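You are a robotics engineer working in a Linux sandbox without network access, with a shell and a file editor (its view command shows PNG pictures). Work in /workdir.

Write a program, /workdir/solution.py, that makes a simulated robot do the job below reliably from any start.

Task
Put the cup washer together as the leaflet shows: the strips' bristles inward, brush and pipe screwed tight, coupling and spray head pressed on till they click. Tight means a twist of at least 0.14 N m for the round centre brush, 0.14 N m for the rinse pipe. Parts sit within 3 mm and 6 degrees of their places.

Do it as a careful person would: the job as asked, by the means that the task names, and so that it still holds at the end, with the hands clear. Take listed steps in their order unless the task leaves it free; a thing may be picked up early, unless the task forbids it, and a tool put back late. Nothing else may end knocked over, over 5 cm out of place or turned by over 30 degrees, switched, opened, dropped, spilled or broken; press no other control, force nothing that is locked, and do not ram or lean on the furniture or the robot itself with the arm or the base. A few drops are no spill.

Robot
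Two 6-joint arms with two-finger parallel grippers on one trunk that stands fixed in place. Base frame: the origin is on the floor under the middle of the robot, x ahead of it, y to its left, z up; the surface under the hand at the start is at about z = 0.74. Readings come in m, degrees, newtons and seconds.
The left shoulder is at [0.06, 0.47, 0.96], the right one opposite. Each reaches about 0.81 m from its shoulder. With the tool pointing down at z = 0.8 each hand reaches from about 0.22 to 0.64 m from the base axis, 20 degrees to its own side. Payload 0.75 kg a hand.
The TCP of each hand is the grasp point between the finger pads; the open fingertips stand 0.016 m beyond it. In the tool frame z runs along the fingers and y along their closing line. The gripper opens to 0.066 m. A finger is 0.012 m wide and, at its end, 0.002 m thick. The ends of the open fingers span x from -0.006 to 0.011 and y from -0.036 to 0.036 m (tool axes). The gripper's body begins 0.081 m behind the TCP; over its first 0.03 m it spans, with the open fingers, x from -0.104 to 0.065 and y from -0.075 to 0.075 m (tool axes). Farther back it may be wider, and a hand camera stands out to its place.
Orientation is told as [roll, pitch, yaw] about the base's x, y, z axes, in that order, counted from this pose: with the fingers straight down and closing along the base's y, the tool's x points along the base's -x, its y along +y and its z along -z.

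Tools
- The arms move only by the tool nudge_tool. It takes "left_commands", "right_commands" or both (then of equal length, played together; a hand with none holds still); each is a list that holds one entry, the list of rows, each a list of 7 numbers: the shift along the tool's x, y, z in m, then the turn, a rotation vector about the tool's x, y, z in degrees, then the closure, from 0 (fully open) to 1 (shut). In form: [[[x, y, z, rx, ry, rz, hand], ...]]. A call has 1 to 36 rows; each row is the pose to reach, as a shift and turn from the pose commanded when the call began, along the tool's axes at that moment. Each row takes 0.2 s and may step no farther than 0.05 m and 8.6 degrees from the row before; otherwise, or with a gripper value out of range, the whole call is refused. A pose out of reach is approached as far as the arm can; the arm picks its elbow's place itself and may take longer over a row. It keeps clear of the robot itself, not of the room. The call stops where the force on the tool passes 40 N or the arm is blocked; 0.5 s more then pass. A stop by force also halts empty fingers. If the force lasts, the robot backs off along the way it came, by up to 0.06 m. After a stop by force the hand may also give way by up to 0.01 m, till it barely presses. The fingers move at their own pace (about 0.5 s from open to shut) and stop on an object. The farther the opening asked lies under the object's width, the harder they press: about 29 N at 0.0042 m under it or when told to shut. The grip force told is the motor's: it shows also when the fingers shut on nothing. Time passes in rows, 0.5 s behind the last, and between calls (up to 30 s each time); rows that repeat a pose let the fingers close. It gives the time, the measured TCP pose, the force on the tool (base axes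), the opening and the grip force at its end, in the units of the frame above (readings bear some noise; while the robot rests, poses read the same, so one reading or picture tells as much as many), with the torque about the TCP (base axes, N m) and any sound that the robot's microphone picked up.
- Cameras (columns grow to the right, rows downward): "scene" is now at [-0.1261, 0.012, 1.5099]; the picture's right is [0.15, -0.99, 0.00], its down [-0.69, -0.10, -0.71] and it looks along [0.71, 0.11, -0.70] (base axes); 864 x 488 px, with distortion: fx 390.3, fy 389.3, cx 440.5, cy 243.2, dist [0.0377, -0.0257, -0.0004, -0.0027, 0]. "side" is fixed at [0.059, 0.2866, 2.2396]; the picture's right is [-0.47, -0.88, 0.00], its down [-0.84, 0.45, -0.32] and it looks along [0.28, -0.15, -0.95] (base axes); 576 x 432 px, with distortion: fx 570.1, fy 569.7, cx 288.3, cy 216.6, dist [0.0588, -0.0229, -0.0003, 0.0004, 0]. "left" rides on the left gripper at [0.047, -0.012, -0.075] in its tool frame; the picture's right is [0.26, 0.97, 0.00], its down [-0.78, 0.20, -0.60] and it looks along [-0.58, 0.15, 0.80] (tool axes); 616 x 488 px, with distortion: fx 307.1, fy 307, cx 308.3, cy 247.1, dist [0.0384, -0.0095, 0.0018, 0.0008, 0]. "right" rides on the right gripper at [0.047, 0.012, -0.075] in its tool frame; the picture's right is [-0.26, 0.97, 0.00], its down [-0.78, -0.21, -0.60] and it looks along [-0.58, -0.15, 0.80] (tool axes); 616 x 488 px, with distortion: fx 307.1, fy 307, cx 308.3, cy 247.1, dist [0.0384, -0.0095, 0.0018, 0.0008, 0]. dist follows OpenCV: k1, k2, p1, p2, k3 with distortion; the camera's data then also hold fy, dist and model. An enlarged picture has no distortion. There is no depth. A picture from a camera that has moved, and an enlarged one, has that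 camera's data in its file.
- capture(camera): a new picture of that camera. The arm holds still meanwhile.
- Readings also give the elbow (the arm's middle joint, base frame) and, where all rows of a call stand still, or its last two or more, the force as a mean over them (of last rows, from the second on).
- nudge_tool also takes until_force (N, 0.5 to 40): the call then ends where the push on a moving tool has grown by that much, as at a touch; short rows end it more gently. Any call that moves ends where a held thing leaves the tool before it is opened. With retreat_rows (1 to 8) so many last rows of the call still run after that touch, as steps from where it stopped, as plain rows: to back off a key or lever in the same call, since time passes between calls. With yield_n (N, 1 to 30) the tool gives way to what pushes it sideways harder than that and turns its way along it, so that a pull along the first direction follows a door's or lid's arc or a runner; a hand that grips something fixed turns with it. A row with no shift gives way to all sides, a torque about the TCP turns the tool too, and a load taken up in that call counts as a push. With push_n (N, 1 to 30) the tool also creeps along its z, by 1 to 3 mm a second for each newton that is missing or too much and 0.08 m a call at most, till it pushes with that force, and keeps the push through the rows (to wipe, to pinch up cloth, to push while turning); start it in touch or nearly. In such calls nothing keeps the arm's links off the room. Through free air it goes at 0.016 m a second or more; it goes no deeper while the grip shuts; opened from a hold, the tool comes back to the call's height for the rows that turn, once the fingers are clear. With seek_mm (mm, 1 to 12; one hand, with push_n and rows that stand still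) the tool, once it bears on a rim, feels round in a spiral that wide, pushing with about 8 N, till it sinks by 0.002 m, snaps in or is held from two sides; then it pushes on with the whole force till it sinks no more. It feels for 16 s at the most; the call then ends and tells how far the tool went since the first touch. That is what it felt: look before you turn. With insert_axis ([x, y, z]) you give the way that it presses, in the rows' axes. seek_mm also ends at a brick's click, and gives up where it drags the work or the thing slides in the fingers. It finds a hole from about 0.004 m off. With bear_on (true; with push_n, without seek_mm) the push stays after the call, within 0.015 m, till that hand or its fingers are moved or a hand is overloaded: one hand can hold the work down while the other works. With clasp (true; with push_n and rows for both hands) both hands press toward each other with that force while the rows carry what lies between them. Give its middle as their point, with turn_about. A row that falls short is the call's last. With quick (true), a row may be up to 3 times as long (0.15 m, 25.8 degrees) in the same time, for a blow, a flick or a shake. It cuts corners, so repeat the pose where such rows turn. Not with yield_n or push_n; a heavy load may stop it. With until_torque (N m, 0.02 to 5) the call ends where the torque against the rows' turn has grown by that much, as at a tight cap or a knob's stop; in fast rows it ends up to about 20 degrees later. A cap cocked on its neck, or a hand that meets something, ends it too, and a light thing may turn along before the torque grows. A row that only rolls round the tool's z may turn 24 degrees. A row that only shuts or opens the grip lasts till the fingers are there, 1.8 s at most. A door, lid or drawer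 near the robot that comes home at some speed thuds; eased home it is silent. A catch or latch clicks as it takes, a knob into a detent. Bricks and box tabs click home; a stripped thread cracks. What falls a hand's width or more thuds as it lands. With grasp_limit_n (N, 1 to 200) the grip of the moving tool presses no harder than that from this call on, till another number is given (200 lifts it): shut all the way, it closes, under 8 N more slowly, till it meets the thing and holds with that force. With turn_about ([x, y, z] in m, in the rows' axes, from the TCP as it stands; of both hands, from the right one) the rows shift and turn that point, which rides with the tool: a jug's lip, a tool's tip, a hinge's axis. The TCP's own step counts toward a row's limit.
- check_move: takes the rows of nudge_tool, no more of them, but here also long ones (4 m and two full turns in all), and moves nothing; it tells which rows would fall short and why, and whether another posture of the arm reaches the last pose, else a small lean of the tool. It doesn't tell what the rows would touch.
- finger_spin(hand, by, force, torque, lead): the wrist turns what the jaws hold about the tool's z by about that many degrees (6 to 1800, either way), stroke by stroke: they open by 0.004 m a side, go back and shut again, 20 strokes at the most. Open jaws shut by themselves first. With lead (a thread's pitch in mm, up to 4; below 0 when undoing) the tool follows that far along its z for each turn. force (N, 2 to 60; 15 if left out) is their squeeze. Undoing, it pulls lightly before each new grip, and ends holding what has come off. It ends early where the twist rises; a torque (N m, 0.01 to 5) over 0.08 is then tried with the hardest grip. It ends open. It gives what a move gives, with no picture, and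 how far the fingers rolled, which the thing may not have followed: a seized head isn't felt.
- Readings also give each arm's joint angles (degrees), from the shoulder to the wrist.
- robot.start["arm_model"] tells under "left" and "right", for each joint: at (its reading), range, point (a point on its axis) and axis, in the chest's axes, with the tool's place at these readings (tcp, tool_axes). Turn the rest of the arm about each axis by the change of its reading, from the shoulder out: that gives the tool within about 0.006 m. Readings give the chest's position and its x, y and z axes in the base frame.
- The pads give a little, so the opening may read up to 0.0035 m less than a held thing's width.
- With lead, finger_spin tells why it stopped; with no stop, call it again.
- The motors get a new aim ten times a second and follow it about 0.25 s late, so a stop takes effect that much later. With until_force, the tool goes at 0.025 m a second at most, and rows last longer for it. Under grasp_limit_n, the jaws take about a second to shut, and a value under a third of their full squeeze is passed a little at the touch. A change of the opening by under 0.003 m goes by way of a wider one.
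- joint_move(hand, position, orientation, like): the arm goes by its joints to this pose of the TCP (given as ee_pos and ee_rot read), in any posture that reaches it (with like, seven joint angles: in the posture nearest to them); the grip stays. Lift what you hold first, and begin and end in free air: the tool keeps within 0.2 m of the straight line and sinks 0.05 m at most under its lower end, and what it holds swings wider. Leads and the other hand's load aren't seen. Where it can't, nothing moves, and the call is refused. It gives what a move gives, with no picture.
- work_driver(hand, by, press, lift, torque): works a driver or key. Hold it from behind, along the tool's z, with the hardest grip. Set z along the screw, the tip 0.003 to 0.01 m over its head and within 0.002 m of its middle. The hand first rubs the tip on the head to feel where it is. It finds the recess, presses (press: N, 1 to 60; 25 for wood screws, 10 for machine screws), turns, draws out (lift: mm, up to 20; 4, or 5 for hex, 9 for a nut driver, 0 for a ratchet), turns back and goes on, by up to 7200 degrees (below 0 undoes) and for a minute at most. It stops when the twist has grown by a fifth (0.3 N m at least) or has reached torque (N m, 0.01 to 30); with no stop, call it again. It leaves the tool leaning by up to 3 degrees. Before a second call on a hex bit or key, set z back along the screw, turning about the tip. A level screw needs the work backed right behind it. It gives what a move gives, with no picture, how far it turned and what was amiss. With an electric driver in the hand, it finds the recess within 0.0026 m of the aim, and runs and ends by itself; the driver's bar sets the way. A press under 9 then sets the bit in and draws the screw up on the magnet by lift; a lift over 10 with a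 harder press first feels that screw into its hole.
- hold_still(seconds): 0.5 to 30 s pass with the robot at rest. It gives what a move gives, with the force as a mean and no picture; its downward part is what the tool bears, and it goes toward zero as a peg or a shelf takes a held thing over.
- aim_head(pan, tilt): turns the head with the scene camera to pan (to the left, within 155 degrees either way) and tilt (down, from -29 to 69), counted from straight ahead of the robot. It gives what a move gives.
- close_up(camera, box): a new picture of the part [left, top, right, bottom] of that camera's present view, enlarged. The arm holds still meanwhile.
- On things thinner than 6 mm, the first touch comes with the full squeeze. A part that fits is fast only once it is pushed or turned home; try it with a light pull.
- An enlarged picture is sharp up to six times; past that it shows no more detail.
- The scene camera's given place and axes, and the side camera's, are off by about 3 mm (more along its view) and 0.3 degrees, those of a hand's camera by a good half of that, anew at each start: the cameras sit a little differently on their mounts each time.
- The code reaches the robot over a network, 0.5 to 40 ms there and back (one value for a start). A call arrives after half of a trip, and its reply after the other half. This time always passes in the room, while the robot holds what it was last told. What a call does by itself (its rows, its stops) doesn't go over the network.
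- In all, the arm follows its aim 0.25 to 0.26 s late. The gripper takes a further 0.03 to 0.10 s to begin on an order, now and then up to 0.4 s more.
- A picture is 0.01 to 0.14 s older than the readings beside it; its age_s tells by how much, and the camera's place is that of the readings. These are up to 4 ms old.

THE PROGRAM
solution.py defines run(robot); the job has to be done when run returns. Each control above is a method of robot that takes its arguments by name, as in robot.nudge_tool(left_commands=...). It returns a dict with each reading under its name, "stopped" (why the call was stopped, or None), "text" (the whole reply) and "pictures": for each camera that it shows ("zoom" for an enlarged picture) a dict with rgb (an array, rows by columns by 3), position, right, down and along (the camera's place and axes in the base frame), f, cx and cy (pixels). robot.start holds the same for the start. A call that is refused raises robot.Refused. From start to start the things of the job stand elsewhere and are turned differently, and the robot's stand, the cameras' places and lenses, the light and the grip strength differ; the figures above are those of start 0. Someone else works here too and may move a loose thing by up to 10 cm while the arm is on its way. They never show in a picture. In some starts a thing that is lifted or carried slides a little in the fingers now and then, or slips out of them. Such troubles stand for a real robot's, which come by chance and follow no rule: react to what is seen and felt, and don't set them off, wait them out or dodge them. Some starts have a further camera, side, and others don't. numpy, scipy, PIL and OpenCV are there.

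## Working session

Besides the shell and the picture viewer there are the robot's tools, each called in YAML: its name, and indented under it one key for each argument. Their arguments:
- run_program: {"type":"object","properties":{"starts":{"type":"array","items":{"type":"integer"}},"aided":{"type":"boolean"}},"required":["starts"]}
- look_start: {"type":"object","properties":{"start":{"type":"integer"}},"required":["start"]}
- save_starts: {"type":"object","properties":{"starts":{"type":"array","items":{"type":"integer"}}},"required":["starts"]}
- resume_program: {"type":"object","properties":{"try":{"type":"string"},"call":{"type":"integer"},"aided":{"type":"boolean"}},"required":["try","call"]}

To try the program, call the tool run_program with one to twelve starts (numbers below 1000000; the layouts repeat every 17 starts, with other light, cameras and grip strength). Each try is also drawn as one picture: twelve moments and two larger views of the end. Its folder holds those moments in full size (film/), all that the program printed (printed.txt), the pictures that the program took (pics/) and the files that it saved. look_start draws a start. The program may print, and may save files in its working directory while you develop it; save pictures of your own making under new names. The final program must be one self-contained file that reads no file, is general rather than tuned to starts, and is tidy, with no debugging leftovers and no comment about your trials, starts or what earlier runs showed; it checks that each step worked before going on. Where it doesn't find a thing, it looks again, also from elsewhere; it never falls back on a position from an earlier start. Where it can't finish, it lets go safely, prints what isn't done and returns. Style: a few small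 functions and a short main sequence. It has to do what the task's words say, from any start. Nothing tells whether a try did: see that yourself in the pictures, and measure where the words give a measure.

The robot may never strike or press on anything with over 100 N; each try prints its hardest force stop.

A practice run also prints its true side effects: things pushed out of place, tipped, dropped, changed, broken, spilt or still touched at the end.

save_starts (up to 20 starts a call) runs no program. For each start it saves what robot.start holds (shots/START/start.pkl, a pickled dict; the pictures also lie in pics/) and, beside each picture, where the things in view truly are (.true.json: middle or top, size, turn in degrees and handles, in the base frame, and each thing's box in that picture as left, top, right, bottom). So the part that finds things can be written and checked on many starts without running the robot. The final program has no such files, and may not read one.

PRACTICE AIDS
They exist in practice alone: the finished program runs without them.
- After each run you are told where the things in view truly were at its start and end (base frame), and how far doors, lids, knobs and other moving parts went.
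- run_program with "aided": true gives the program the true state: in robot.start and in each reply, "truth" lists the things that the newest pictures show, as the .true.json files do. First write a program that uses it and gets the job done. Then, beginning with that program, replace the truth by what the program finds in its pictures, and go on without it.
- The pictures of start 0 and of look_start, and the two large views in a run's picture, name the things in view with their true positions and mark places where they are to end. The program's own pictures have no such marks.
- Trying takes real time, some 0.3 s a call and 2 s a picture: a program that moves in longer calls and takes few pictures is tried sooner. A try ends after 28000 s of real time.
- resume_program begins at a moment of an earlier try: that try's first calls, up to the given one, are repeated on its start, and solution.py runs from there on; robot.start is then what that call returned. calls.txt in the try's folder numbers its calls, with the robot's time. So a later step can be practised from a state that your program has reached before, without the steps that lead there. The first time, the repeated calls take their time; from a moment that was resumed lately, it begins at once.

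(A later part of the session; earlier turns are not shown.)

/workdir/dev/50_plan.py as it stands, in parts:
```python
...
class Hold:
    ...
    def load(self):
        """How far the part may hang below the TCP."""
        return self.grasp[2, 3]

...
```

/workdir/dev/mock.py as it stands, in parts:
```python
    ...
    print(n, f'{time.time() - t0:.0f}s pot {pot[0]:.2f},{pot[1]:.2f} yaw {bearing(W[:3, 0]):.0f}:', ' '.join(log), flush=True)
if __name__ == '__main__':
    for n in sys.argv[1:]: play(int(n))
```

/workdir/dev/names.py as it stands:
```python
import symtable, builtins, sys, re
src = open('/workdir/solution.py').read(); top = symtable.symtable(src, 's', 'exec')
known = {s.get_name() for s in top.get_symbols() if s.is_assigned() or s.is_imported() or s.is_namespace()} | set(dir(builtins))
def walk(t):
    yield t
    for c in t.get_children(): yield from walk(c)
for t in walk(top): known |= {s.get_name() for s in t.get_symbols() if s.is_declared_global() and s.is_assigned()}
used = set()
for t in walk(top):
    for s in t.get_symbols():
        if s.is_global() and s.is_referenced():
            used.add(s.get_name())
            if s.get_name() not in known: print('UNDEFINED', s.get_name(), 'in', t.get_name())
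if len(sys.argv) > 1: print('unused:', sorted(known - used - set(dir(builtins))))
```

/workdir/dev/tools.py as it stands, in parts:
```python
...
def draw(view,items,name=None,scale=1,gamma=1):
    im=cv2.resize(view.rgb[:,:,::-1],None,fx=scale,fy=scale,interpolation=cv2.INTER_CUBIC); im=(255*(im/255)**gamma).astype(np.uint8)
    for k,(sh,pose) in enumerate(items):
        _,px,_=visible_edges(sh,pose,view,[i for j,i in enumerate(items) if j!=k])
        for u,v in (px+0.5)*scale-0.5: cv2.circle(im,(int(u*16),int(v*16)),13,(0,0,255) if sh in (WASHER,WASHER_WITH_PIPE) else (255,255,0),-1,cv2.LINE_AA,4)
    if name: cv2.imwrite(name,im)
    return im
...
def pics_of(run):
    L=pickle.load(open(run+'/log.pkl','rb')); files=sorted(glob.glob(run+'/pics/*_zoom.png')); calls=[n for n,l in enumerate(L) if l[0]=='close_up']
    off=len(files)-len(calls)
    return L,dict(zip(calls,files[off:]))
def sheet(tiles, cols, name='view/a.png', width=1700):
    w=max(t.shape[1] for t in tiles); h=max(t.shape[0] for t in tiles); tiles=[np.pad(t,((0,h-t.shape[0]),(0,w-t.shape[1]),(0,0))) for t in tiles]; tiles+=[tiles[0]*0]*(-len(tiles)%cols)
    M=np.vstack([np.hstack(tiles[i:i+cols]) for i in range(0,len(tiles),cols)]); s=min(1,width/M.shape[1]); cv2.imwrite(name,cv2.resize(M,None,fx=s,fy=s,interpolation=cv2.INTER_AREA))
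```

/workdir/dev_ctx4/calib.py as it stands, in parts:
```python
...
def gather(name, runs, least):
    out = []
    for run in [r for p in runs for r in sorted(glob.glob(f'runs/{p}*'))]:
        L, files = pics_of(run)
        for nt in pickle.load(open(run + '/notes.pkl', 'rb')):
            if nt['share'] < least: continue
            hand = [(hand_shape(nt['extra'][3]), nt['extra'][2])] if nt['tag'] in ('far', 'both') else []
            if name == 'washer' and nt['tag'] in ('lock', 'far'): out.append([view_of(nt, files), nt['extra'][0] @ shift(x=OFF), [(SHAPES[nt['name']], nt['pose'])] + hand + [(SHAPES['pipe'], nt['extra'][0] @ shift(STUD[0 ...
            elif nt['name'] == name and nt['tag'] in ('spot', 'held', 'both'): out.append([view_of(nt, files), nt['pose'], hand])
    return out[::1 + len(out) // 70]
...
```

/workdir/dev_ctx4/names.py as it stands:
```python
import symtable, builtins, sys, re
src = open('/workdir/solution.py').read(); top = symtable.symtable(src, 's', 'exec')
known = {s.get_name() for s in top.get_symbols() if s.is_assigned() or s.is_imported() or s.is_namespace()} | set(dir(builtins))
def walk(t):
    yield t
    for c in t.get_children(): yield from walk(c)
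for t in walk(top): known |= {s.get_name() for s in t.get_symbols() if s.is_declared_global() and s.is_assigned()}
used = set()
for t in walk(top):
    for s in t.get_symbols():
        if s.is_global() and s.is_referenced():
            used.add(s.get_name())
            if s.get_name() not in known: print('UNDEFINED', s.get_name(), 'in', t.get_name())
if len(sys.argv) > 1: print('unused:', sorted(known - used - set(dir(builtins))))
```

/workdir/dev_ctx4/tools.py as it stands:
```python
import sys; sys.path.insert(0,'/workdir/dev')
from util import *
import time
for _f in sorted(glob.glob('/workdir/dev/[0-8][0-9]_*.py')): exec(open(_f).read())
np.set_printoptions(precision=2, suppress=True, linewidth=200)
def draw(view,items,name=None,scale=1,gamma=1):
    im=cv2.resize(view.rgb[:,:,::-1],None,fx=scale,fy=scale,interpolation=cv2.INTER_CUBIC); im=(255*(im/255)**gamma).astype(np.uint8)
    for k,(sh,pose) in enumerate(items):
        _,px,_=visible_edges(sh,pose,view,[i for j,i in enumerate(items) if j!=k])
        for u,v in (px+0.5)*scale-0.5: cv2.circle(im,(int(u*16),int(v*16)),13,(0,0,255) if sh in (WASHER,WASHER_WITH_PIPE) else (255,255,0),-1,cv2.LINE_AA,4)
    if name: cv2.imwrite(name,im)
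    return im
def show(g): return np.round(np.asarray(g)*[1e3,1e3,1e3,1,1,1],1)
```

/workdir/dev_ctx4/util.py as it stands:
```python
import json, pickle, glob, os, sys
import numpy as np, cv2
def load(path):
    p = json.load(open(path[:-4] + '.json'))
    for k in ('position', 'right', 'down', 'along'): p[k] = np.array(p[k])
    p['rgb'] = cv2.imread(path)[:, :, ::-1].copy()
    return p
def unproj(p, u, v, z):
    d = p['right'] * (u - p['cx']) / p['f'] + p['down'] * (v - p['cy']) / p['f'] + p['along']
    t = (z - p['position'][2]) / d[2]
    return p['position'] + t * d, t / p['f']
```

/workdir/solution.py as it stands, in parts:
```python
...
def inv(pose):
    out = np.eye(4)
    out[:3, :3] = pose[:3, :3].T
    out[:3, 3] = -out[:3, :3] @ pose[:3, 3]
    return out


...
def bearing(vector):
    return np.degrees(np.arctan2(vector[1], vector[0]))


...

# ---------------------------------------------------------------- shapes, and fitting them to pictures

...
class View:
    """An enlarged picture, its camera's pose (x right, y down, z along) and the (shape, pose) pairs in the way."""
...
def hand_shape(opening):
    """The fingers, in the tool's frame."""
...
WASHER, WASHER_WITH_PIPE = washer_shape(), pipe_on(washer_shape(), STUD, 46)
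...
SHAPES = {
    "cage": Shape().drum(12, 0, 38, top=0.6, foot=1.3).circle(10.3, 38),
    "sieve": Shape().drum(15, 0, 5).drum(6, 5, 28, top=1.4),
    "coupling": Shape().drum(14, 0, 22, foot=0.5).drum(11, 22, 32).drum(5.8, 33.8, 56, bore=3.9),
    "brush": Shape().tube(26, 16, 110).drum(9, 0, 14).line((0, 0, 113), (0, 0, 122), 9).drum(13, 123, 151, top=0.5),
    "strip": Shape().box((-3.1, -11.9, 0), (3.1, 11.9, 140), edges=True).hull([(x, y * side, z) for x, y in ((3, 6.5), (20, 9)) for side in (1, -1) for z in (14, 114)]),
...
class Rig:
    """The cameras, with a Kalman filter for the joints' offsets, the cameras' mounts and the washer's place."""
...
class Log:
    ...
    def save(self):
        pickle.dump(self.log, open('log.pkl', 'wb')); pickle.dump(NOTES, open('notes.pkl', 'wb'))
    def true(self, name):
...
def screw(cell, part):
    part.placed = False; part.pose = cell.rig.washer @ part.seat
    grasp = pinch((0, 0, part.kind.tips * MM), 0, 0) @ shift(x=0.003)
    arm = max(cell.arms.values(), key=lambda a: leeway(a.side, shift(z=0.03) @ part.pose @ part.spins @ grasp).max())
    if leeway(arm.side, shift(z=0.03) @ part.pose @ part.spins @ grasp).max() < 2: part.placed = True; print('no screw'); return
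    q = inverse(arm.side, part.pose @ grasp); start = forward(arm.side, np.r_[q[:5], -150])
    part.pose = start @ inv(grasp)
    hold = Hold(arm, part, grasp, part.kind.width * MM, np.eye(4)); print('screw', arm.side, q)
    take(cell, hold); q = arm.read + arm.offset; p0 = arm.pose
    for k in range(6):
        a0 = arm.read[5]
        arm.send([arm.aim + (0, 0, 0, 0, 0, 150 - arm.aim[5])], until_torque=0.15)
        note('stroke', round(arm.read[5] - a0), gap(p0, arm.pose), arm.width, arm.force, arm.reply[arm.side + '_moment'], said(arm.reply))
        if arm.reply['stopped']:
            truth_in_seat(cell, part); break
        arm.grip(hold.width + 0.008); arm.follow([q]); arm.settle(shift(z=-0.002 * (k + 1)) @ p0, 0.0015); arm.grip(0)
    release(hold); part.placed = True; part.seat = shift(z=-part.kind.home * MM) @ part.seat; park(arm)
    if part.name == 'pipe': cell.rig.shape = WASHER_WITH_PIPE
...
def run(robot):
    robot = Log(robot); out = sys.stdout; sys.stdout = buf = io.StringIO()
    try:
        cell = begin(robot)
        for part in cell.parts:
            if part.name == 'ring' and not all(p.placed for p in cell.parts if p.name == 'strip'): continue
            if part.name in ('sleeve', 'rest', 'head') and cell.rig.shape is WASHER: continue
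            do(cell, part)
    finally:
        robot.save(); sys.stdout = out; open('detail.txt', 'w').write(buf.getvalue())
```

```bash
cd /workdir; cat > dev/log.py <<'E'


import pickle, time, traceback
class Log:
    def __init__(self, robot):
        self.robot, self.start, self.Refused, self.log, self.t = robot, robot.start, robot.Refused, [], 0
        self.add('start', {}, robot.start)
    def add(self, name, kw, r):
        d = {k: v for k, v in r.items() if k != 'pictures'}
        d['pictures'] = {c: {k: v for k, v in p.items() if k != 'rgb'} for c, p in (r.get('pictures') or {}).items()}
        self.t = r.get('t', self.t)
        if 'CELL' in globals(): d['rig'] = CELL.rig.state.copy(); d['bias'] = {s: a.bias.copy() for s, a in CELL.arms.items()}
        self.log.append((name, kw, d))
        if r.get('stopped') and 'until_torque' not in kw: note('STOPPED', r['stopped'])
        if 'heard' in r.get('text', ''): note('HEARD', r['text'][r['text'].index('heard'):][:40].split('\n')[0])
    def __getattr__(self, name):
        def call(**kw):
            r = getattr(self.robot, name)(**kw)
            self.add(name, kw, r)
            return r
        return call
    def save(self):
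        pickle.dump(self.log, open('log.pkl', 'wb')); pickle.dump(NOTES, open('notes.pkl', 'wb')); open('detail.txt', 'w').write('\n'.join(LINES) + '\n')
np.set_printoptions(precision=2, suppress=True, linewidth=200, formatter={'float': lambda x: f'{x:.3g}' if abs(x) < 100 else f'{x:.0f}'})
NOTES, LINES = [], []
def fmt(x):
    if isinstance(x, np.ndarray) and x.shape == (6,): return str(np.round(x * [1e3, 1e3, 1e3, 1, 1, 1], 1))
    if isinstance(x, np.ndarray) and x.shape == (4, 4): return f'{np.round(1e3 * x[:3, 3], 1)} lean {np.degrees(x[:2, 2]).round(1)} yaw {bearing(x[:3, 0]):.0f}'
    return f'{x:.3g}' if isinstance(x, float) else str(x)
def note(tag, *a):
    n = len(LOG.log) - 1
    if a and isinstance(a[0], View):
        view, shape, pose, share = a[:4]
        name = {id(v): k for k, v in {**SHAPES, 'washer': WASHER, 'washer+': WASHER_WITH_PIPE}.items()}.get(id(shape), '?')
        NOTES.append(dict(tag=tag, n=view.n, name=name, cam=view.pose, pose=pose, share=share, camera=view.name, width=view.opening, hand=view.hand and view.hand[1], extra=a[4:]))
        if tag == 'guess': return
        a = (view.name[0], name, f'{share:.2f}', *a[4:])
    LINES.append(f'{n} t{LOG.t:.0f} {tag} ' + ' '.join(map(fmt, a)))
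    if tag == 'STEP': LOG.save()
_look, _Cell, _run, _print = Rig.look, Cell, run, print
def look(self, name, *a, **k):
    view = _look(self, name, *a, **k)
    view.n, view.opening = len(LOG.log) - 1, self.arms[name].width if name in self.arms else None
    return view
Rig.look = look
def Cell(robot):
    global CELL
    CELL = _Cell(robot)
    return CELL
def print(*a):
    note('PRINT', *a); _print(len(LOG.log) - 1, *a)
def run(robot):
    global LOG
    LOG = Log(robot); t0 = time.process_time()
    try: globals().get('experiment', _run)(LOG)
    except Exception: _print(traceback.format_exc()[-900:]); note('CRASH', traceback.format_exc())
    finally: note('END', f'cpu {time.process_time() - t0:.0f}'); LOG.save()
E
cat > dev/build.sh <<'E'
#!/bin/bash
# build.sh final | dev [experiment.py]
cd /workdir
if [ "$1" = final ]; then cat dev/[0-9][0-9]_*.py | grep -v '^ *note(' > solution.py; else cat dev/[0-9][0-9]_*.py dev/log.py $2 > solution.py; fi
python3 dev/names.py && python3 -c "import solution" && wc -l solution.py
E
cat > dev/shownotes.py <<'E'
# shownotes.py run cols n1 n2 ... : overlays of the fits noted for the pictures of those calls -> view/a.png
from tools import *
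ALL = {**SHAPES, 'washer': WASHER, 'washer+': WASHER_WITH_PIPE}
def rundir(s):
    a, _, b = s.partition(':'); return sorted(glob.glob(f'/workdir/runs/{a}*' + (f'_{b}' if b else '')))[0]
def view_of(nt, files):
    v = View(load(files[nt['n']])); v.pose = nt['cam']; v.name = nt['camera']
    if nt['hand'] is not None: v.hand = hand_shape(nt['width']), nt['hand']
    return v
if __name__ == '__main__':
    run = rundir(sys.argv[1]); cols = int(sys.argv[2]); L, files = pics_of(run); N = pickle.load(open(run + '/notes.pkl', 'rb')); tiles = []
    for arg in sys.argv[3:]:
        n = int(arg.rstrip('r')); nts = [x for x in N if x['n'] == n and x['tag'] != 'guess']
        if nts and not arg.endswith('r'):
            v = view_of(nts[0], files); im = draw(v, [(ALL[x['name']], v.pose @ inv(x['cam']) @ x['pose']) for x in nts])
        else: im = cv2.imread(files[n])
        im = cv2.resize(im, (int(im.shape[1] * 488 / im.shape[0]), 488))[:, :864]; cv2.putText(im, str(n), (5, 18), 0, 0.6, (0, 255, 255), 2); tiles.append(im)
    sheet(tiles, cols)
E
ls runs | tail -5; dev/build.sh dev
```

```text
013_start9
014_start1
014_start9
015_start9
017_start33
1857 solution.py
```

run_program:
  starts: [38]
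  aided: true

```text
start 38: the program ran to its end; ended at 1292 s after 701 calls; force stops 0; side effects: none; picture: runs/018_start38/film.png
truly, at the start (base frame, m): blue cup washer middle [0.49, 0.01, 0.817], turned -90.0 degrees; brush strip middle [0.515, 0.366, 0.826], turned -88.0 degrees; brush strip middle [0.517, 0.315, 0.826], turned -88.0 degrees; brush strip middle [0.519, 0.263, 0.826], turned -88.0 degrees; brush strip middle [0.521, 0.211, 0.826], turned -88.0 degrees; grey pot ring middle [0.354, 0.298, 0.757], turned 2.0 degrees; drain sieve middle [0.591, -0.188, 0.754], turned -2.0 degrees; orange tablet cage middle [0.369, -0.352, 0.759], turned 65.0 degrees; white valve sleeve middle [0.609, -0.028, 0.753], turned -135.0 degrees; green cup rest middle [0.416, -0.236, 0.749], turned -90.0 degrees; round centre brush middle [0.556, -0.279, 0.831], turned 99.0 degrees; brass hose coupling middle [0.342, -0.019, 0.768], turned -109.0 degrees; rinse pipe middle [0.57, -0.368, 0.818], turned 99.0 degrees; yellow spray head middle [0.672, -0.288, 0.751], turned 22.0 degrees; brush strip holder middle [0.524, 0.289, 0.757], turned -88.0 degrees; peg holder middle [0.562, -0.32, 0.755], turned -81.0 degrees
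truly, at the end (base frame, m): blue cup washer middle [0.325, 0.222, 0.817], turned -89.0 degrees; brush strip middle [0.293, 0.255, 0.844], turned 136.0 degrees; brush strip middle [0.357, 0.32, 0.844], turned -44.0 degrees; brush strip middle [0.513, 0.264, 0.826], turned -87.0 degrees; brush strip middle [0.357, 0.256, 0.844], turned -134.0 degrees; grey pot ring middle [0.585, 0.515, 0.757], turned 151.0 degrees; drain sieve middle [0.275, 0.104, 0.788], turned 91.0 degrees; orange tablet cage middle [0.272, 0.195, 0.793], turned -35.0 degrees; white valve sleeve middle [0.609, -0.028, 0.753], turned -135.0 degrees; green cup rest middle [0.416, -0.236, 0.749], turned -90.0 degrees; round centre brush middle [0.325, 0.288, 0.856], turned -111.0 degrees; brass hose coupling middle [0.381, 0.103, 0.808], turned -134.0 degrees; rinse pipe middle [0.57, -0.368, 0.818], turned 99.0 degrees; yellow spray head middle [0.672, -0.288, 0.751], turned 22.0 degrees; herb dip middle [0.365, -0.585, 0.751], turned -89.0 degrees; mustard dip middle [0.365, -0.49, 0.751], turned -93.0 degrees
429 Trouble: the strip is not where it was seen
568 Trouble: no hand can bring the strip to its seat
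648 Trouble: no hand can bring the strip to its seat
685 Trouble: no hand can bring the strip to its seat
695 Trouble: no hand can bring the strip to its seat
701 Not done: strip, ring, pipe, sleeve, rest, head
```

```bash
cd /workdir; cd runs/018_start38; grep -v ' lock ' detail.txt | cut -c1-170 | head -230
```

```text
27 t80 STEP cage
28 t80 hold cage right 10 0.024
31 t90 spot r cage 0.69 [-2.9 -0.9 -0.8 0.1 -0 0]
33 t92 spot r cage 0.64 [-0.5 -0.4 0.2 0.1 0 0]
35 t95 took right cage 0.0223 0.024
40 t111 held r cage 0.67 [-0.7 0.2 0.5 0 0 -0]
41 t111 refine l cage 0.74 [-0.7 -1.2 1.6 0.1 0.1 0.2]
42 t111 refine s cage 0.96 [0 0.2 0.2 -0.1 -0.1 0.1]
42 t111 = [0.2 2 41] lean [0 0.1] yaw 150
46 t116 held r cage 0.65 [0.5 0.9 -1.5 -0.3 -0.2 0.1]
47 t116 refine l cage 0.72 [-0.7 -0.9 0.8 -0.4 -0 0.1]
48 t116 refine s cage 0.97 [0.2 -0 0.1 -0.1 -0.1 0.2]
48 t116 = [1 0.1 16.7] lean [-0.8 -0.2] yaw 150
55 t127 entered [-0.3 -0.7 -2.8 -0.1 0.1 -0.1]
62 t137 entered [-0.6 -1 -4.1 0.2 -0.1 -0.1]
63 t138 slid 7.9 7.9 0 2.4
64 t140 slid 5.5 4.8 3 3.9
65 t141 slid 1.6 1.6 3 -0.8
66 t142 slid 2.4 2.4 6 1.3
67 t144 slid 1.1 1.1 6 0
68 t145 slid 1.1 1.1 9 0.1
72 t149 refine r cage 0.68 [0 0.2 0.1 -0.2 0.4 0]
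73 t149 refine l cage 0.82 [-0.5 -0.2 0.2 0.1 0.1 0]
74 t149 refine s cage 0.91 [0 -0 0 -0.1 0 0]
74 t149 inspected [-0.2 0.4 0.4] lean [0.4 -0.4] yaw 0 0.16
77 t161 STEP sieve
78 t161 hold sieve right 20 0.012
80 t167 spot r sieve 0.73 [-1 -4.6 -0.6 -0 -0 -0]
83 t170 spot r sieve 0.73 [0.2 -0.1 0.1 -0 -0 0]
87 t176 took right sieve 0.0103 0.012
92 t190 held r sieve 0.85 [-0.4 1.5 0.2 0.4 -0.3 -0.1]
93 t190 refine l sieve 0.68 [-1.4 -0.8 1 0.4 -0.2 0.8]
94 t190 refine s sieve 0.72 [0.1 -0.2 -0 0 0 0.3]
94 t190 = [-2 0.5 37.3] lean [0.8 -0.1] yaw 136
97 t195 held r sieve 0.84 [1.1 0.8 -0.7 -0.5 -0.1 0.1]
98 t195 refine l sieve 0.67 [-0.9 -0.3 0.4 0.2 0.5 0.2]
99 t195 refine s sieve 0.83 [0.1 -0.5 -0.1 -0 0.1 0.2]
99 t195 = [0.2 -0.9 12.4] lean [-0.5 0.6] yaw 136
103 t202 entered [-0.8 -1.4 -3 -0.6 -0.2 -0.2]
109 t210 entered [-0.8 -1.6 -2.4 -0 -0.5 0.3]
115 t218 entered [-0.9 -1.1 -4.1 0.1 -0.2 0.1]
116 t220 slid 3.9 3.9 0 0
117 t221 slid 3.9 3 3 0.4
118 t222 slid 3.5 3 6 0.1
119 t224 slid 3.4 3 9 0.1
123 t228 refine r sieve 0.85 [1.7 0.9 -0.6 0.4 -0.5 0]
124 t228 refine l sieve 0.59 [-0.7 -0.4 0.9 0.2 -0.4 -0]
125 t228 refine s sieve 0.76 [0.2 -0.3 0.1 -0.1 0 -0]
125 t228 inspected [1 -0.6 0.3] lean [-1 0.2] yaw 0 0.35
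128 t239 STEP coupling
129 t239 hold coupling right 10 0.028
131 t245 spot r coupling 0.72 [-0.1 -0.7 -0.3 -0 0.1 -0]
133 t247 spot r coupling 0.73 [0.2 -0.1 -0.2 -0 0.1 0]
137 t253 took right coupling 0.0265 0.028
142 t267 held r coupling 0.68 [-1 0.1 -0.2 -0 0.2 -0]
143 t267 refine l coupling 0.74 [-0.2 0.1 -0.3 0.1 -0.1 -0.1]
144 t267 refine s coupling 0.75 [0.1 0 0.1 0.1 -0 0]
144 t267 = [0.5 0.5 46.6] lean [0.3 -0.3] yaw 120
146 t270 held r coupling 0.68 [-0 -0.1 0.2 -0.2 0.4 -0]
147 t270 refine l coupling 0.63 [0 0.2 -0.3 0.3 -0.2 -0]
148 t270 refine s coupling 0.68 [0.1 0 0.2 0 -0 0]
148 t270 = [0.8 0.8 22.5] lean [-0.1 0.2] yaw 120
155 t281 entered [-0.7 -0.1 -5.1 -0.1 0.1 0.1]
156 t283 slid 11.9 8 0 5.7
157 t284 slid 6.2 6.2 0 4.1
158 t285 slid 2.1 2.1 0 1.8
159 t286 HEARD heard: snap
159 t286 pressed 8 [-0.5 -0.2 -0.7 0.1 -0 -0.1] True
165 t302 STEP brush
166 t302 plan 0.19 ['socket'] 6 []
172 t314 took right socket 0.0308 0.031
173 t316 dragged [8.5 -2.8 0.7 0.5 -0.5 -0.6] [-7.73 2.08 0] 0.0308
174 t318 dragged [7.9 -3.3 0.4 0.3 -0.1 -1] [-9.85 2.79 0] 0.0308
175 t320 dragged [5.1 -1.7 0.6 0.6 -0.2 -0.7] [-11.8 3.61 0] 0.0308
176 t322 dragged [3 0.1 0.7 0.3 0.1 -0.5] [-13.1 4.05 0] 0.0308
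177 t324 dragged [-2.3 2.2 0.6 0.5 0.2 0] [-13.9 4.02 0] 0.0308
183 t336 towed [-1.5 3.2 0 0 0 -0]
183 t336 hold brush right 40 0.026
185 t341 spot r brush 0.49 [-2.5 1.4 1.3 2.3 0.2 -0]
189 t345 spot r brush 0.46 [0.9 1.7 0.7 0.6 -0.4 -0]
192 t350 took right brush 0.0251 0.026
197 t364 held r brush 0.70 [2.2 -1.6 -0 -0.3 -0.8 0.3]
198 t364 refine l brush 0.45 [0.5 3 -2.6 -0.2 0.3 0.1]
199 t364 refine s brush 0.33 [0.3 -0.2 0.2 0.5 0.5 -0.9]
199 t364 = [-3.1 4 137] lean [-0.2 -0.8] yaw 165
203 t369 held r brush 0.68 [0.1 -2.9 2.4 0.1 -0.4 0.1]
204 t369 refine l brush 0.60 [3.5 6.4 -2.1 1.5 -1.2 0.2]
205 t369 refine s brush 0.21 [0.3 -0.4 -0 0.3 0.3 -0.1]
205 t369 = [-4.8 4.2 116] lean [2.1 -1.4] yaw 165
209 t374 held r brush 0.70 [-2 -5.6 2.5 -1.2 0.5 0.1]
210 t374 refine l brush 0.63 [2.1 5.9 -1.5 1.2 -0.7 0.1]
211 t374 refine s brush 0.31 [0.3 -0.3 0.1 0.4 0.4 -0.5]
211 t374 = [1.6 -1.4 113] lean [-0.2 0.2] yaw 165
218 t387 entered [-1.1 -1.6 -8.2 -0.2 0.2 -0.1]
219 t388 slid 2.3 2.3 0 2
223 t392 refine r brush 0.69 [-4 -5.3 1 -2.1 1.3 0]
224 t392 refine l brush 0.51 [0.6 1.4 -0.4 0.3 -0.1 -0]
225 t392 refine s brush 0.66 [-0.4 0.6 -0.1 0.1 0 -0]
225 t392 inspected [-4.8 1.5 0.5] lean [2.1 -0.2] yaw 0 0.86
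229 t407 spot l brush 0.63 [0.8 -5.8 -2.2 -2.3 -0.2 0]
233 t412 spot l brush 0.64 [1.2 -3.2 -0.5 -1.5 -0.9 0]
235 t415 took left brush 0.0251 0.026
237 t428 stroke 150 [-0.0984 -0.0202 -0.678] 0.0253 [0.11, 0.08, 0.05] False
243 t453 stroke 149 [0.29 -0.213 0.113] 0.0253 [0.17, 0.07, 0.07] False
251 t479 stroke 150 [0.294 0.0946 0.308] 0.0253 [0.09, 0.02, 0.11] False
259 t503 stroke 33 [-0.909 -0.613 -2.53] 0.0248 [0.04, -0.13, -0.14] True
266 t517 stroke -142 [-1.13 -1.5 6.34] 0.0248 [0.05, -0.12, -0.21] True
270 t521 refine l brush 0.67 [0.1 -5.8 -2 -2.7 -0.1 0]
271 t521 refine s brush 0.55 [-0.2 -0.2 1.2 0.1 0.2 -0]
271 t521 inspected [5.8 1.5 -0.8] lean [-2.6 -0.5] yaw -0 0.99
272 t527 STEP strip
273 t527 hold strip left 5 0.006
275 t532 spot l strip 0.80 [8.8 -6.3 2.3 -0.2 -3.2 0.3]
279 t537 spot l strip 0.77 [0.3 -1.8 1 -0.7 -0.2 -0]
283 t542 took left strip 0.0057 0.006
288 t558 held l strip 0.86 [1.4 -3.6 -2.1 -1.2 -0.5 -1.5]
289 t558 refine r strip 0.72 [0.8 -0.6 -2.3 -0.1 0.1 0.7]
290 t558 refine s strip 0.91 [-0.3 0 -0.1 -0 0.1 0.1]
290 t558 = [3.2 -10.6 143] lean [-0.5 1.7] yaw -0
294 t563 held l strip 0.92 [-0.2 0.3 -0.1 0.4 0.2 -1.1]
295 t563 refine r strip 0.68 [0.3 -0.3 0.1 -0.3 -0.2 0.8]
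296 t563 refine s strip 0.92 [-0.2 -0 -0.1 -0.1 0.1 0.2]
296 t563 = [3.5 -3.8 124] lean [-0.5 0.3] yaw -0
300 t568 held l strip 0.90 [-0.6 0.7 -0.2 0.5 0.3 -0.9]
301 t568 refine r strip 0.66 [0.1 -0.1 0.3 -0.3 -0.3 0.7]
302 t568 refine s strip 0.90 [-0 0.1 -0 -0.1 0.1 0.2]
302 t568 = [0.1 1.7 124] lean [-0.1 -0.3] yaw -0
306 t575 entered [-2 2 -6.5 0.2 0 -0]
307 t575 held l strip 0.90 [1.8 -2.5 -0 -0.6 -0.6 -1.2]
308 t575 refine r strip 0.70 [-0.2 0.1 0.2 -0.3 -0.2 0.9]
309 t575 refine s strip 0.92 [0.2 0.3 0 0 0 0]
309 t575 = [-0.3 0.3 112] lean [-0.3 1] yaw -0
310 t577 slid 112 8 0 9.6
311 t579 slid 102 19.2 0 14.7
312 t581 slid 87.3 25 0 23.5
313 t583 slid 63.8 25 0 16.8
314 t585 slid 47 25 0 18.8
315 t586 slid 28.1 25 0 19.1
316 t588 slid 9 9 0 3
317 t589 slid 6 6 3 2.7
318 t591 slid 3.2 3.2 6 2.5
322 t595 refine l strip 0.74 [-1.7 -1.8 0.5 -1.3 0.7 -0.4]
323 t595 refine r strip 0.82 [0.8 -0.5 -0.4 -0 -0.1 -0.1]
324 t595 refine s strip 0.84 [-0.2 0.1 -0.2 0 -0.1 -0]
324 t595 inspected [-2 -1.4 -0.1] lean [1 0.8] yaw -1 0.31
327 t606 STEP strip
328 t606 hold strip left 10 0.006
330 t612 spot l strip 0.72 [5.6 1 2.1 1.7 -2.5 0.8]
333 t615 spot l strip 0.81 [0.6 0.7 0.2 0.1 -0.3 0.3]
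335 t618 took left strip 0.006 0.006
340 t631 held l strip 0.90 [-1.7 -0.7 -0.7 0.2 0.5 -0]
341 t631 refine r strip 0.87 [-0.6 1.1 0.7 -0.4 -0.4 1.8]
342 t631 refine s strip 0.93 [-0.5 -1.3 0.2 -0.1 -0.1 -0.7]
342 t631 = [0.2 2.3 142] lean [0.6 -0.1] yaw 1
345 t635 held l strip 0.90 [0.8 0.1 -1.1 0.3 0.2 -1.9]
346 t635 refine r strip 0.75 [0.4 -0.1 -0.4 -0.1 -0.2 2]
347 t635 refine s strip 0.90 [0.1 0.2 0 -0.2 0.1 -0.4]
347 t635 = [-1.4 0.1 121] lean [0.3 0.3] yaw -0
354 t645 entered [0.7 -0.4 -5.2 0.2 0 0.2]
355 t645 held l strip 0.91 [-0.4 0 -0.3 0.5 0.3 -0.5]
356 t645 refine r strip 0.74 [0.3 0 0.5 -0.3 -0.3 2.4]
357 t645 refine s strip 0.88 [0.1 0.3 0 -0.1 0.1 -1]
357 t645 = [-0.4 0.4 113] lean [-0 0.2] yaw 1
358 t647 slid 113 8 0 8.9
359 t649 slid 104 17.8 0 21
360 t651 slid 82.9 25 0 22.6
361 t653 slid 60.3 25 0 23.7
362 t654 slid 36.6 25 0 22.2
363 t656 slid 14.4 14.4 0 11.2
364 t658 slid 3.2 3.2 0 0.4
365 t659 slid 2.8 2.8 3 2.5
369 t663 refine l strip 0.52 [-1.1 2.6 2 0.9 0 -1.9]
370 t663 refine r strip 0.47 [0.5 -0.5 -1.2 0.2 0.1 -0.1]
371 t663 refine s strip 0.45 [-0.2 -0.3 -0.3 -0.1 -0.1 0.1]
371 t663 inspected [-0.2 -1.9 0.5] lean [0.5 0.9] yaw -2 0.4
374 t675 STEP strip
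375 t675 hold strip left 20 0.024
377 t680 spot l strip 0.94 [0.3 -2.4 1.9 0.6 -1.8 1.5]
381 t684 spot l strip 0.89 [1.5 0.6 0.5 0.1 -0.5 0.4]
383 t687 took left strip 0.023 0.024
388 t700 held l strip 0.85 [0.1 1 -0.7 0.4 -0.3 -0.1]
389 t700 refine r strip 0.62 [-0.5 -0.7 0.1 0 -0.2 -1.5]
390 t700 refine s strip 0.86 [0.6 0.5 0.1 -0.1 0 0]
390 t700 = [-1.7 -3.4 141] lean [0 1.1] yaw -1
394 t705 held l strip 0.85 [-0.2 0.1 -0 0 0.2 0.7]
395 t705 refine r strip 0.68 [0.3 -0.3 -0.1 -0.2 -0.1 -1]
396 t705 refine s strip 0.90 [-0 -0.1 0 0.1 -0.1 0.3]
396 t705 = [1.4 1 121] lean [-0.4 -0.1] yaw -0
399 t710 entered [-0.4 0.4 -5.3 0.1 -0.3 0]
400 t710 held l strip 0.82 [-0.2 -0.6 -0.2 -0.3 0.2 0.5]
401 t710 refine r strip 0.68 [0.1 -0.1 0.1 -0 -0 -0.7]
402 t710 refine s strip 0.85 [-0.2 0.1 -0.1 0.1 -0 0.2]
402 t710 = [0.4 -0 113] lean [0.2 0] yaw -0
403 t712 slid 113 8 0 8.1
404 t714 slid 105 16.3 0 20.5
405 t715 slid 84.2 25 0 23.9
406 t717 slid 60.2 25 0 22
407 t719 slid 38.2 25 0 21.3
408 t721 slid 16.9 16.9 0 12.9
409 t722 slid 4 4 0 -0
410 t724 slid 4 3 3 3
414 t728 refine l strip 0.74 [1.3 -3.5 -0.8 -1.4 -0.7 0.2]
415 t728 refine r strip 0.76 [0 0.2 0.8 -0.1 -0.1 -0.1]
416 t728 refine s strip 0.59 [0.5 -0.8 -0 -0.4 -0.2 0.1]
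416 t728 inspected [-4.5 0.6 0] lean [2.2 -0.1] yaw 0 0.68
419 t739 STEP strip
420 t739 hold strip left 5 0.006
422 t745 spot l strip 0.35 [-2.2 12.4 1 0.4 0.1 5]
426 t749 spot l strip 0.33 [4.9 1.6 -1.9 -0.6 0.8 -0.2]
429 t752 spot l strip 0.26 [-0.5 2.1 1.2 0.1 1.1 -4.7]
429 t752 PRINT Trouble: the strip is not where it was seen
440 t765 STEP strip
441 t765 plan 0.12 ['coupling'] 2 []
449 t791 took right coupling 0.0267 0.028
450 t792 dragged [9.7 -13.9 0.2 -1.1 0.4 -1.5] [-4.03 6.91 0] 0.0265
451 t794 dragged [-9.6 7.7 0.1 0.1 0.6 0.6] [-6.45 10.4 0] 0.0265
457 t806 towed [-7 6 -0 0 0 -1.9]
457 t806 plan 0.2 ['socket', 'coupling'] 3 []
467 t825 took left socket 0.032 0.031
468 t826 dragged [9.2 5.5 -0 -0 -0.1 1.3] [-6.93 -4 4.44e-14] 0.032
469 t828 dragged [-2.4 -1 0.1 -0.1 0.3 0.2] [-9.23 -5.37 4.44e-14] 0.0317
475 t839 towed [-1.7 1.5 0 0 0 1.7]
475 t839 plan 0.22 ['socket', 'coupling'] 4 []
483 t856 took left socket 0.0317 0.031
484 t858 dragged [6.5 5.5 0.3 0.5 0 1.2] [-3.99 -6.93 -4.44e-14] 0.032
485 t859 dragged [6.3 5.4 0.2 0.5 0 1.2] [-5.61 -8.32 -4.44e-14] 0.032
486 t861 dragged [6 5.1 0.2 0.4 -0 1.1] [-7.18 -9.67 -4.44e-14] 0.032
487 t862 dragged [3.3 2.1 -0.1 0 -0.1 0.6] [-8.67 -10.9 -4.44e-14] 0.0317
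493 t874 towed [4.2 2.7 -0 0 0 0.2]
493 t874 plan 0.13 ['coupling'] 3 []
```

View /workdir/runs/018_start38/film.png

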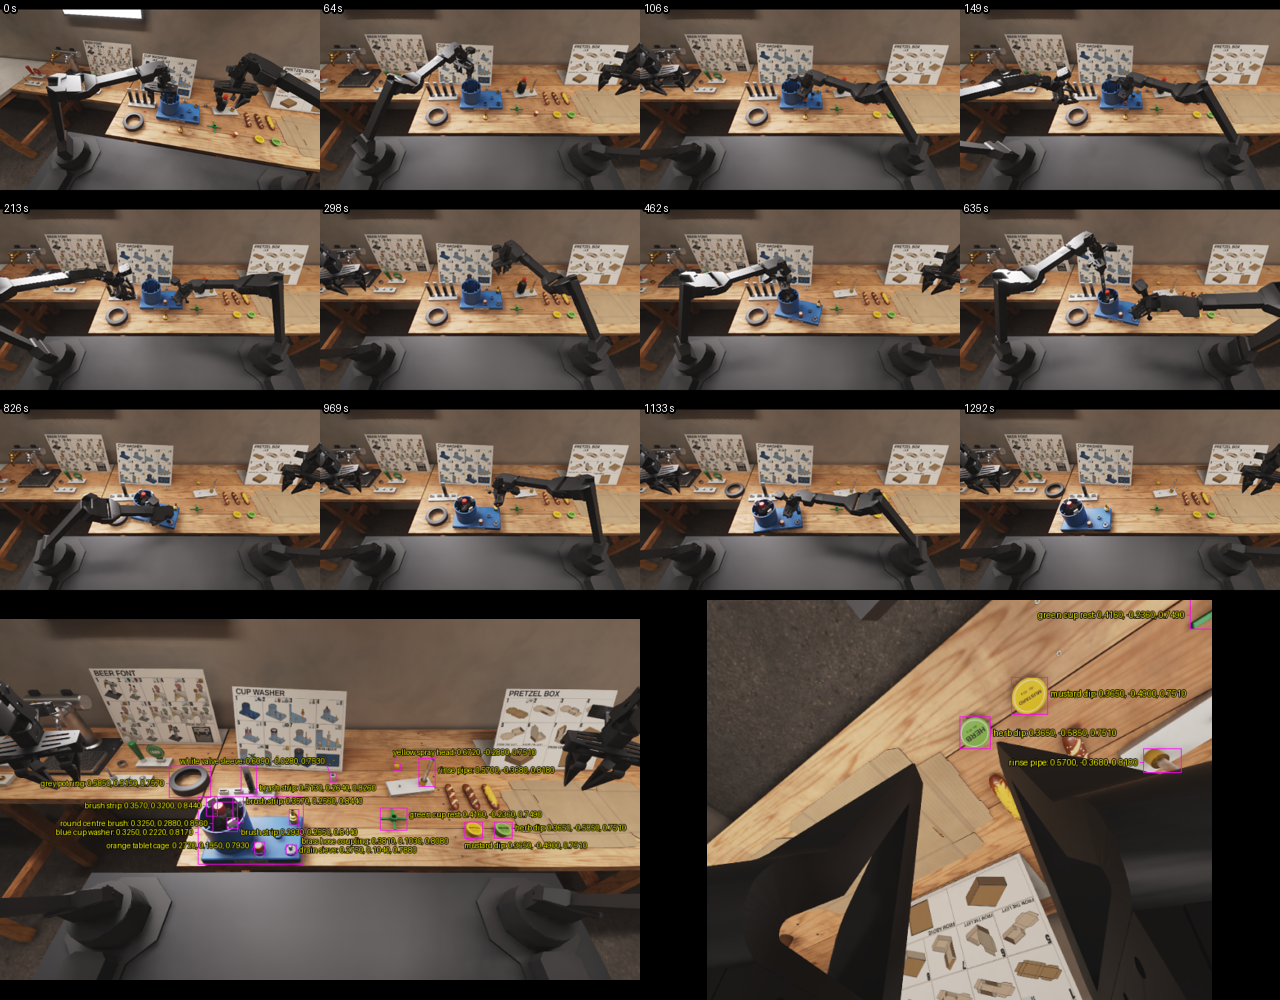

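```bash
cd /workdir; export OMP_NUM_THREADS=1; grep -v ' lock \| dragged' runs/018_start38/detail.txt | cut -c1-150 | sed -n '222,270p'; python3 dev/shownotes.py 018 3 275 330 377 422 426 429
```

```text
524 t932 towed [0.7 -1.6 -0 0 0 -0.3]
524 t932 plan 0.24 ['socket', 'coupling'] 5 []
530 t944 took left socket 0.0308 0.031
539 t961 towed [4.8 4.5 0 0 0 1.4]
539 t961 plan 0.13 ['coupling'] 3 []
545 t973 took right coupling 0.0265 0.028
553 t988 towed [9 -8.7 -0 0 0 0.5]
553 t988 plan 0.1 ['boss'] 2 []
560 t1002 took right boss 0.0258 0.0256
568 t1017 towed [1 -2.9 -0 0 0 1]
568 t1017 PRINT Trouble: no hand can bring the strip to its seat
577 t1026 STEP strip
578 t1026 plan 0.29 ['coupling'] 2 ['ring']
578 t1026 aside ring left [0.592 0.512]
580 t1034 spot l ring 0.92 [2.5 -5.6 0.6 -0 -0 -0]
582 t1036 spot l ring 0.89 [0.1 0.2 -0.3 -0 -0.1 -0]
584 t1039 took left ring 0.0184 0.021
592 t1059 slid 6.4 6.4 0 1.9
593 t1061 slid 4.5 3.8 3 0.6
594 t1062 slid 3.9 3 6 0.2
595 t1063 slid 3.8 3 9 0
600 t1075 plan 0.12 ['coupling'] 2 []
608 t1090 took right coupling 0.0265 0.028
616 t1105 towed [2.1 -1.2 -0 0 0 0.8]
616 t1105 plan 0.18 ['boss'] 5 []
623 t1121 took right boss 0.0255 0.0256
633 t1140 towed [-5.1 -2.2 0 0 0 2.3]
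633 t1140 plan 0.46 ['socket'] 4 []
639 t1156 took left socket 0.0317 0.031
648 t1172 towed [-5.1 -4.9 -0 0 0 -0.1]
648 t1172 PRINT Trouble: no hand can bring the strip to its seat
657 t1182 STEP strip
658 t1182 plan 0.57 ['coupling', 'boss'] 4 []
664 t1196 took left coupling 0.0265 0.028
672 t1210 towed [4.2 -2 -0 0 0 -1]
672 t1210 plan 0.46 ['socket'] 2 []
678 t1221 took left socket 0.0317 0.031
685 t1233 towed [-1.4 -0.7 0 0 0 -0.6]
685 t1233 plan 1.51 [] 1 []
685 t1233 plan 1.67 [] 1 []
685 t1233 plan 1.83 [] 1 []
685 t1233 plan 1.99 [] 1 []
685 t1233 PRINT Trouble: no hand can bring the strip to its seat
694 t1261 STEP strip
695 t1261 plan 2.15 [] 1 []
695 t1261 plan 2.31 [] 1 []
695 t1261 plan 2.47 [] 1 []
695 t1261 plan 2.63 [] 1 []
695 t1261 plan 2.79 [] 1 []
```

View /workdir/view/a.png

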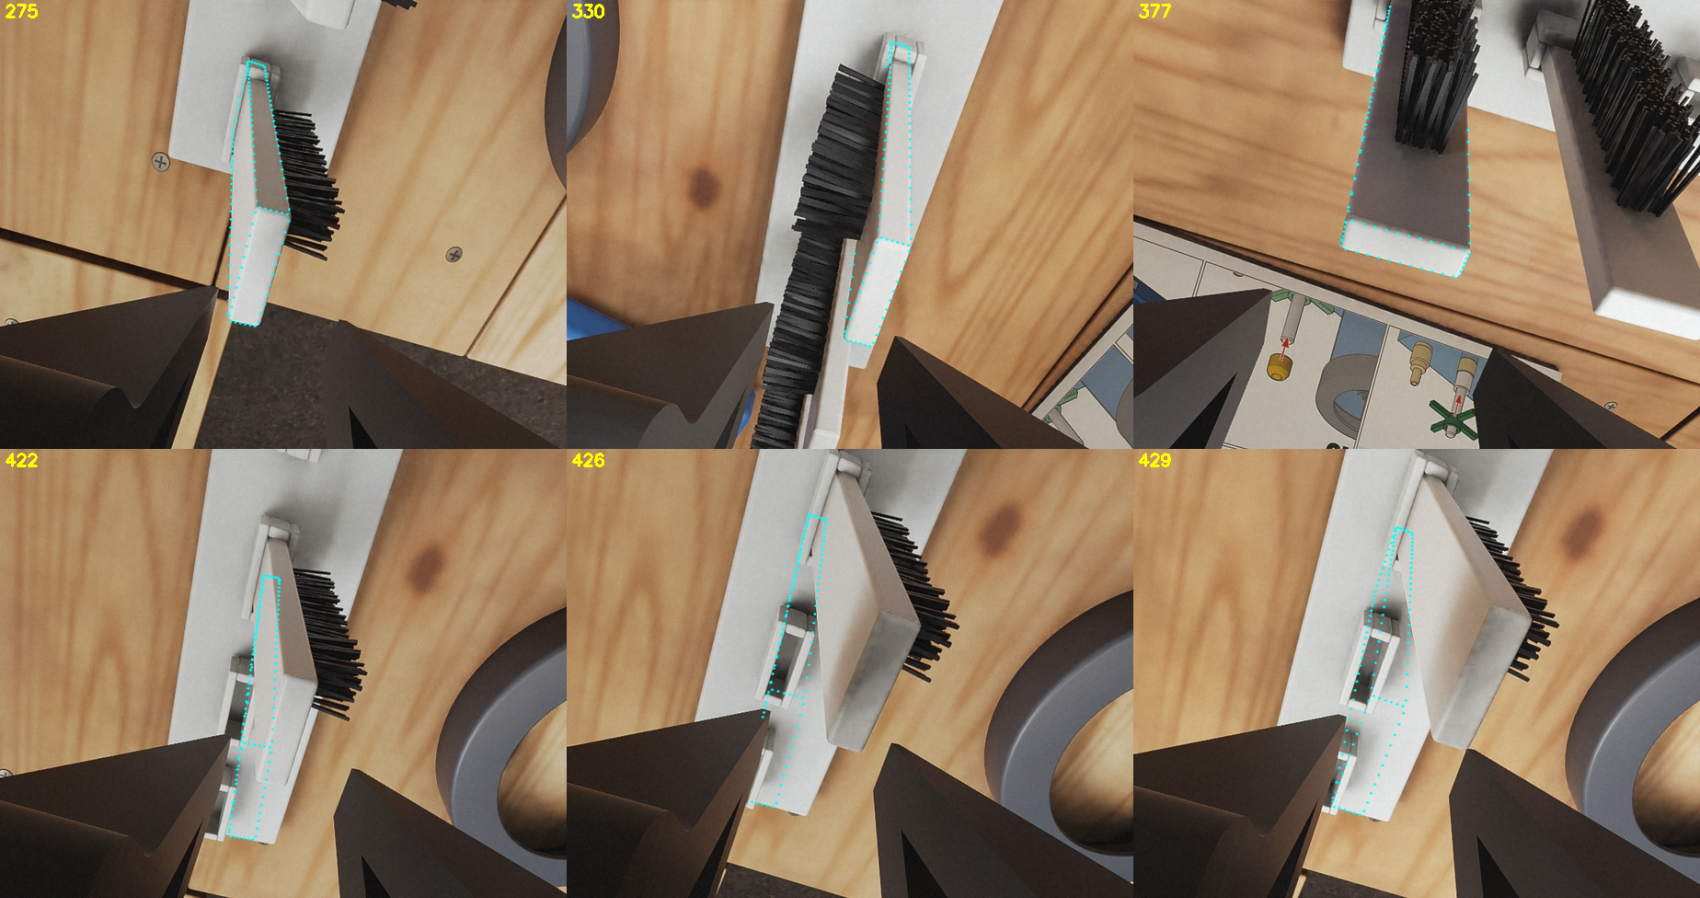

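```bash
cd /workdir; export OMP_NUM_THREADS=1; python3 dev/shownotes.py 018 3 185 209 210 211 223 229 233 270 271
```

```text
(no output)
```

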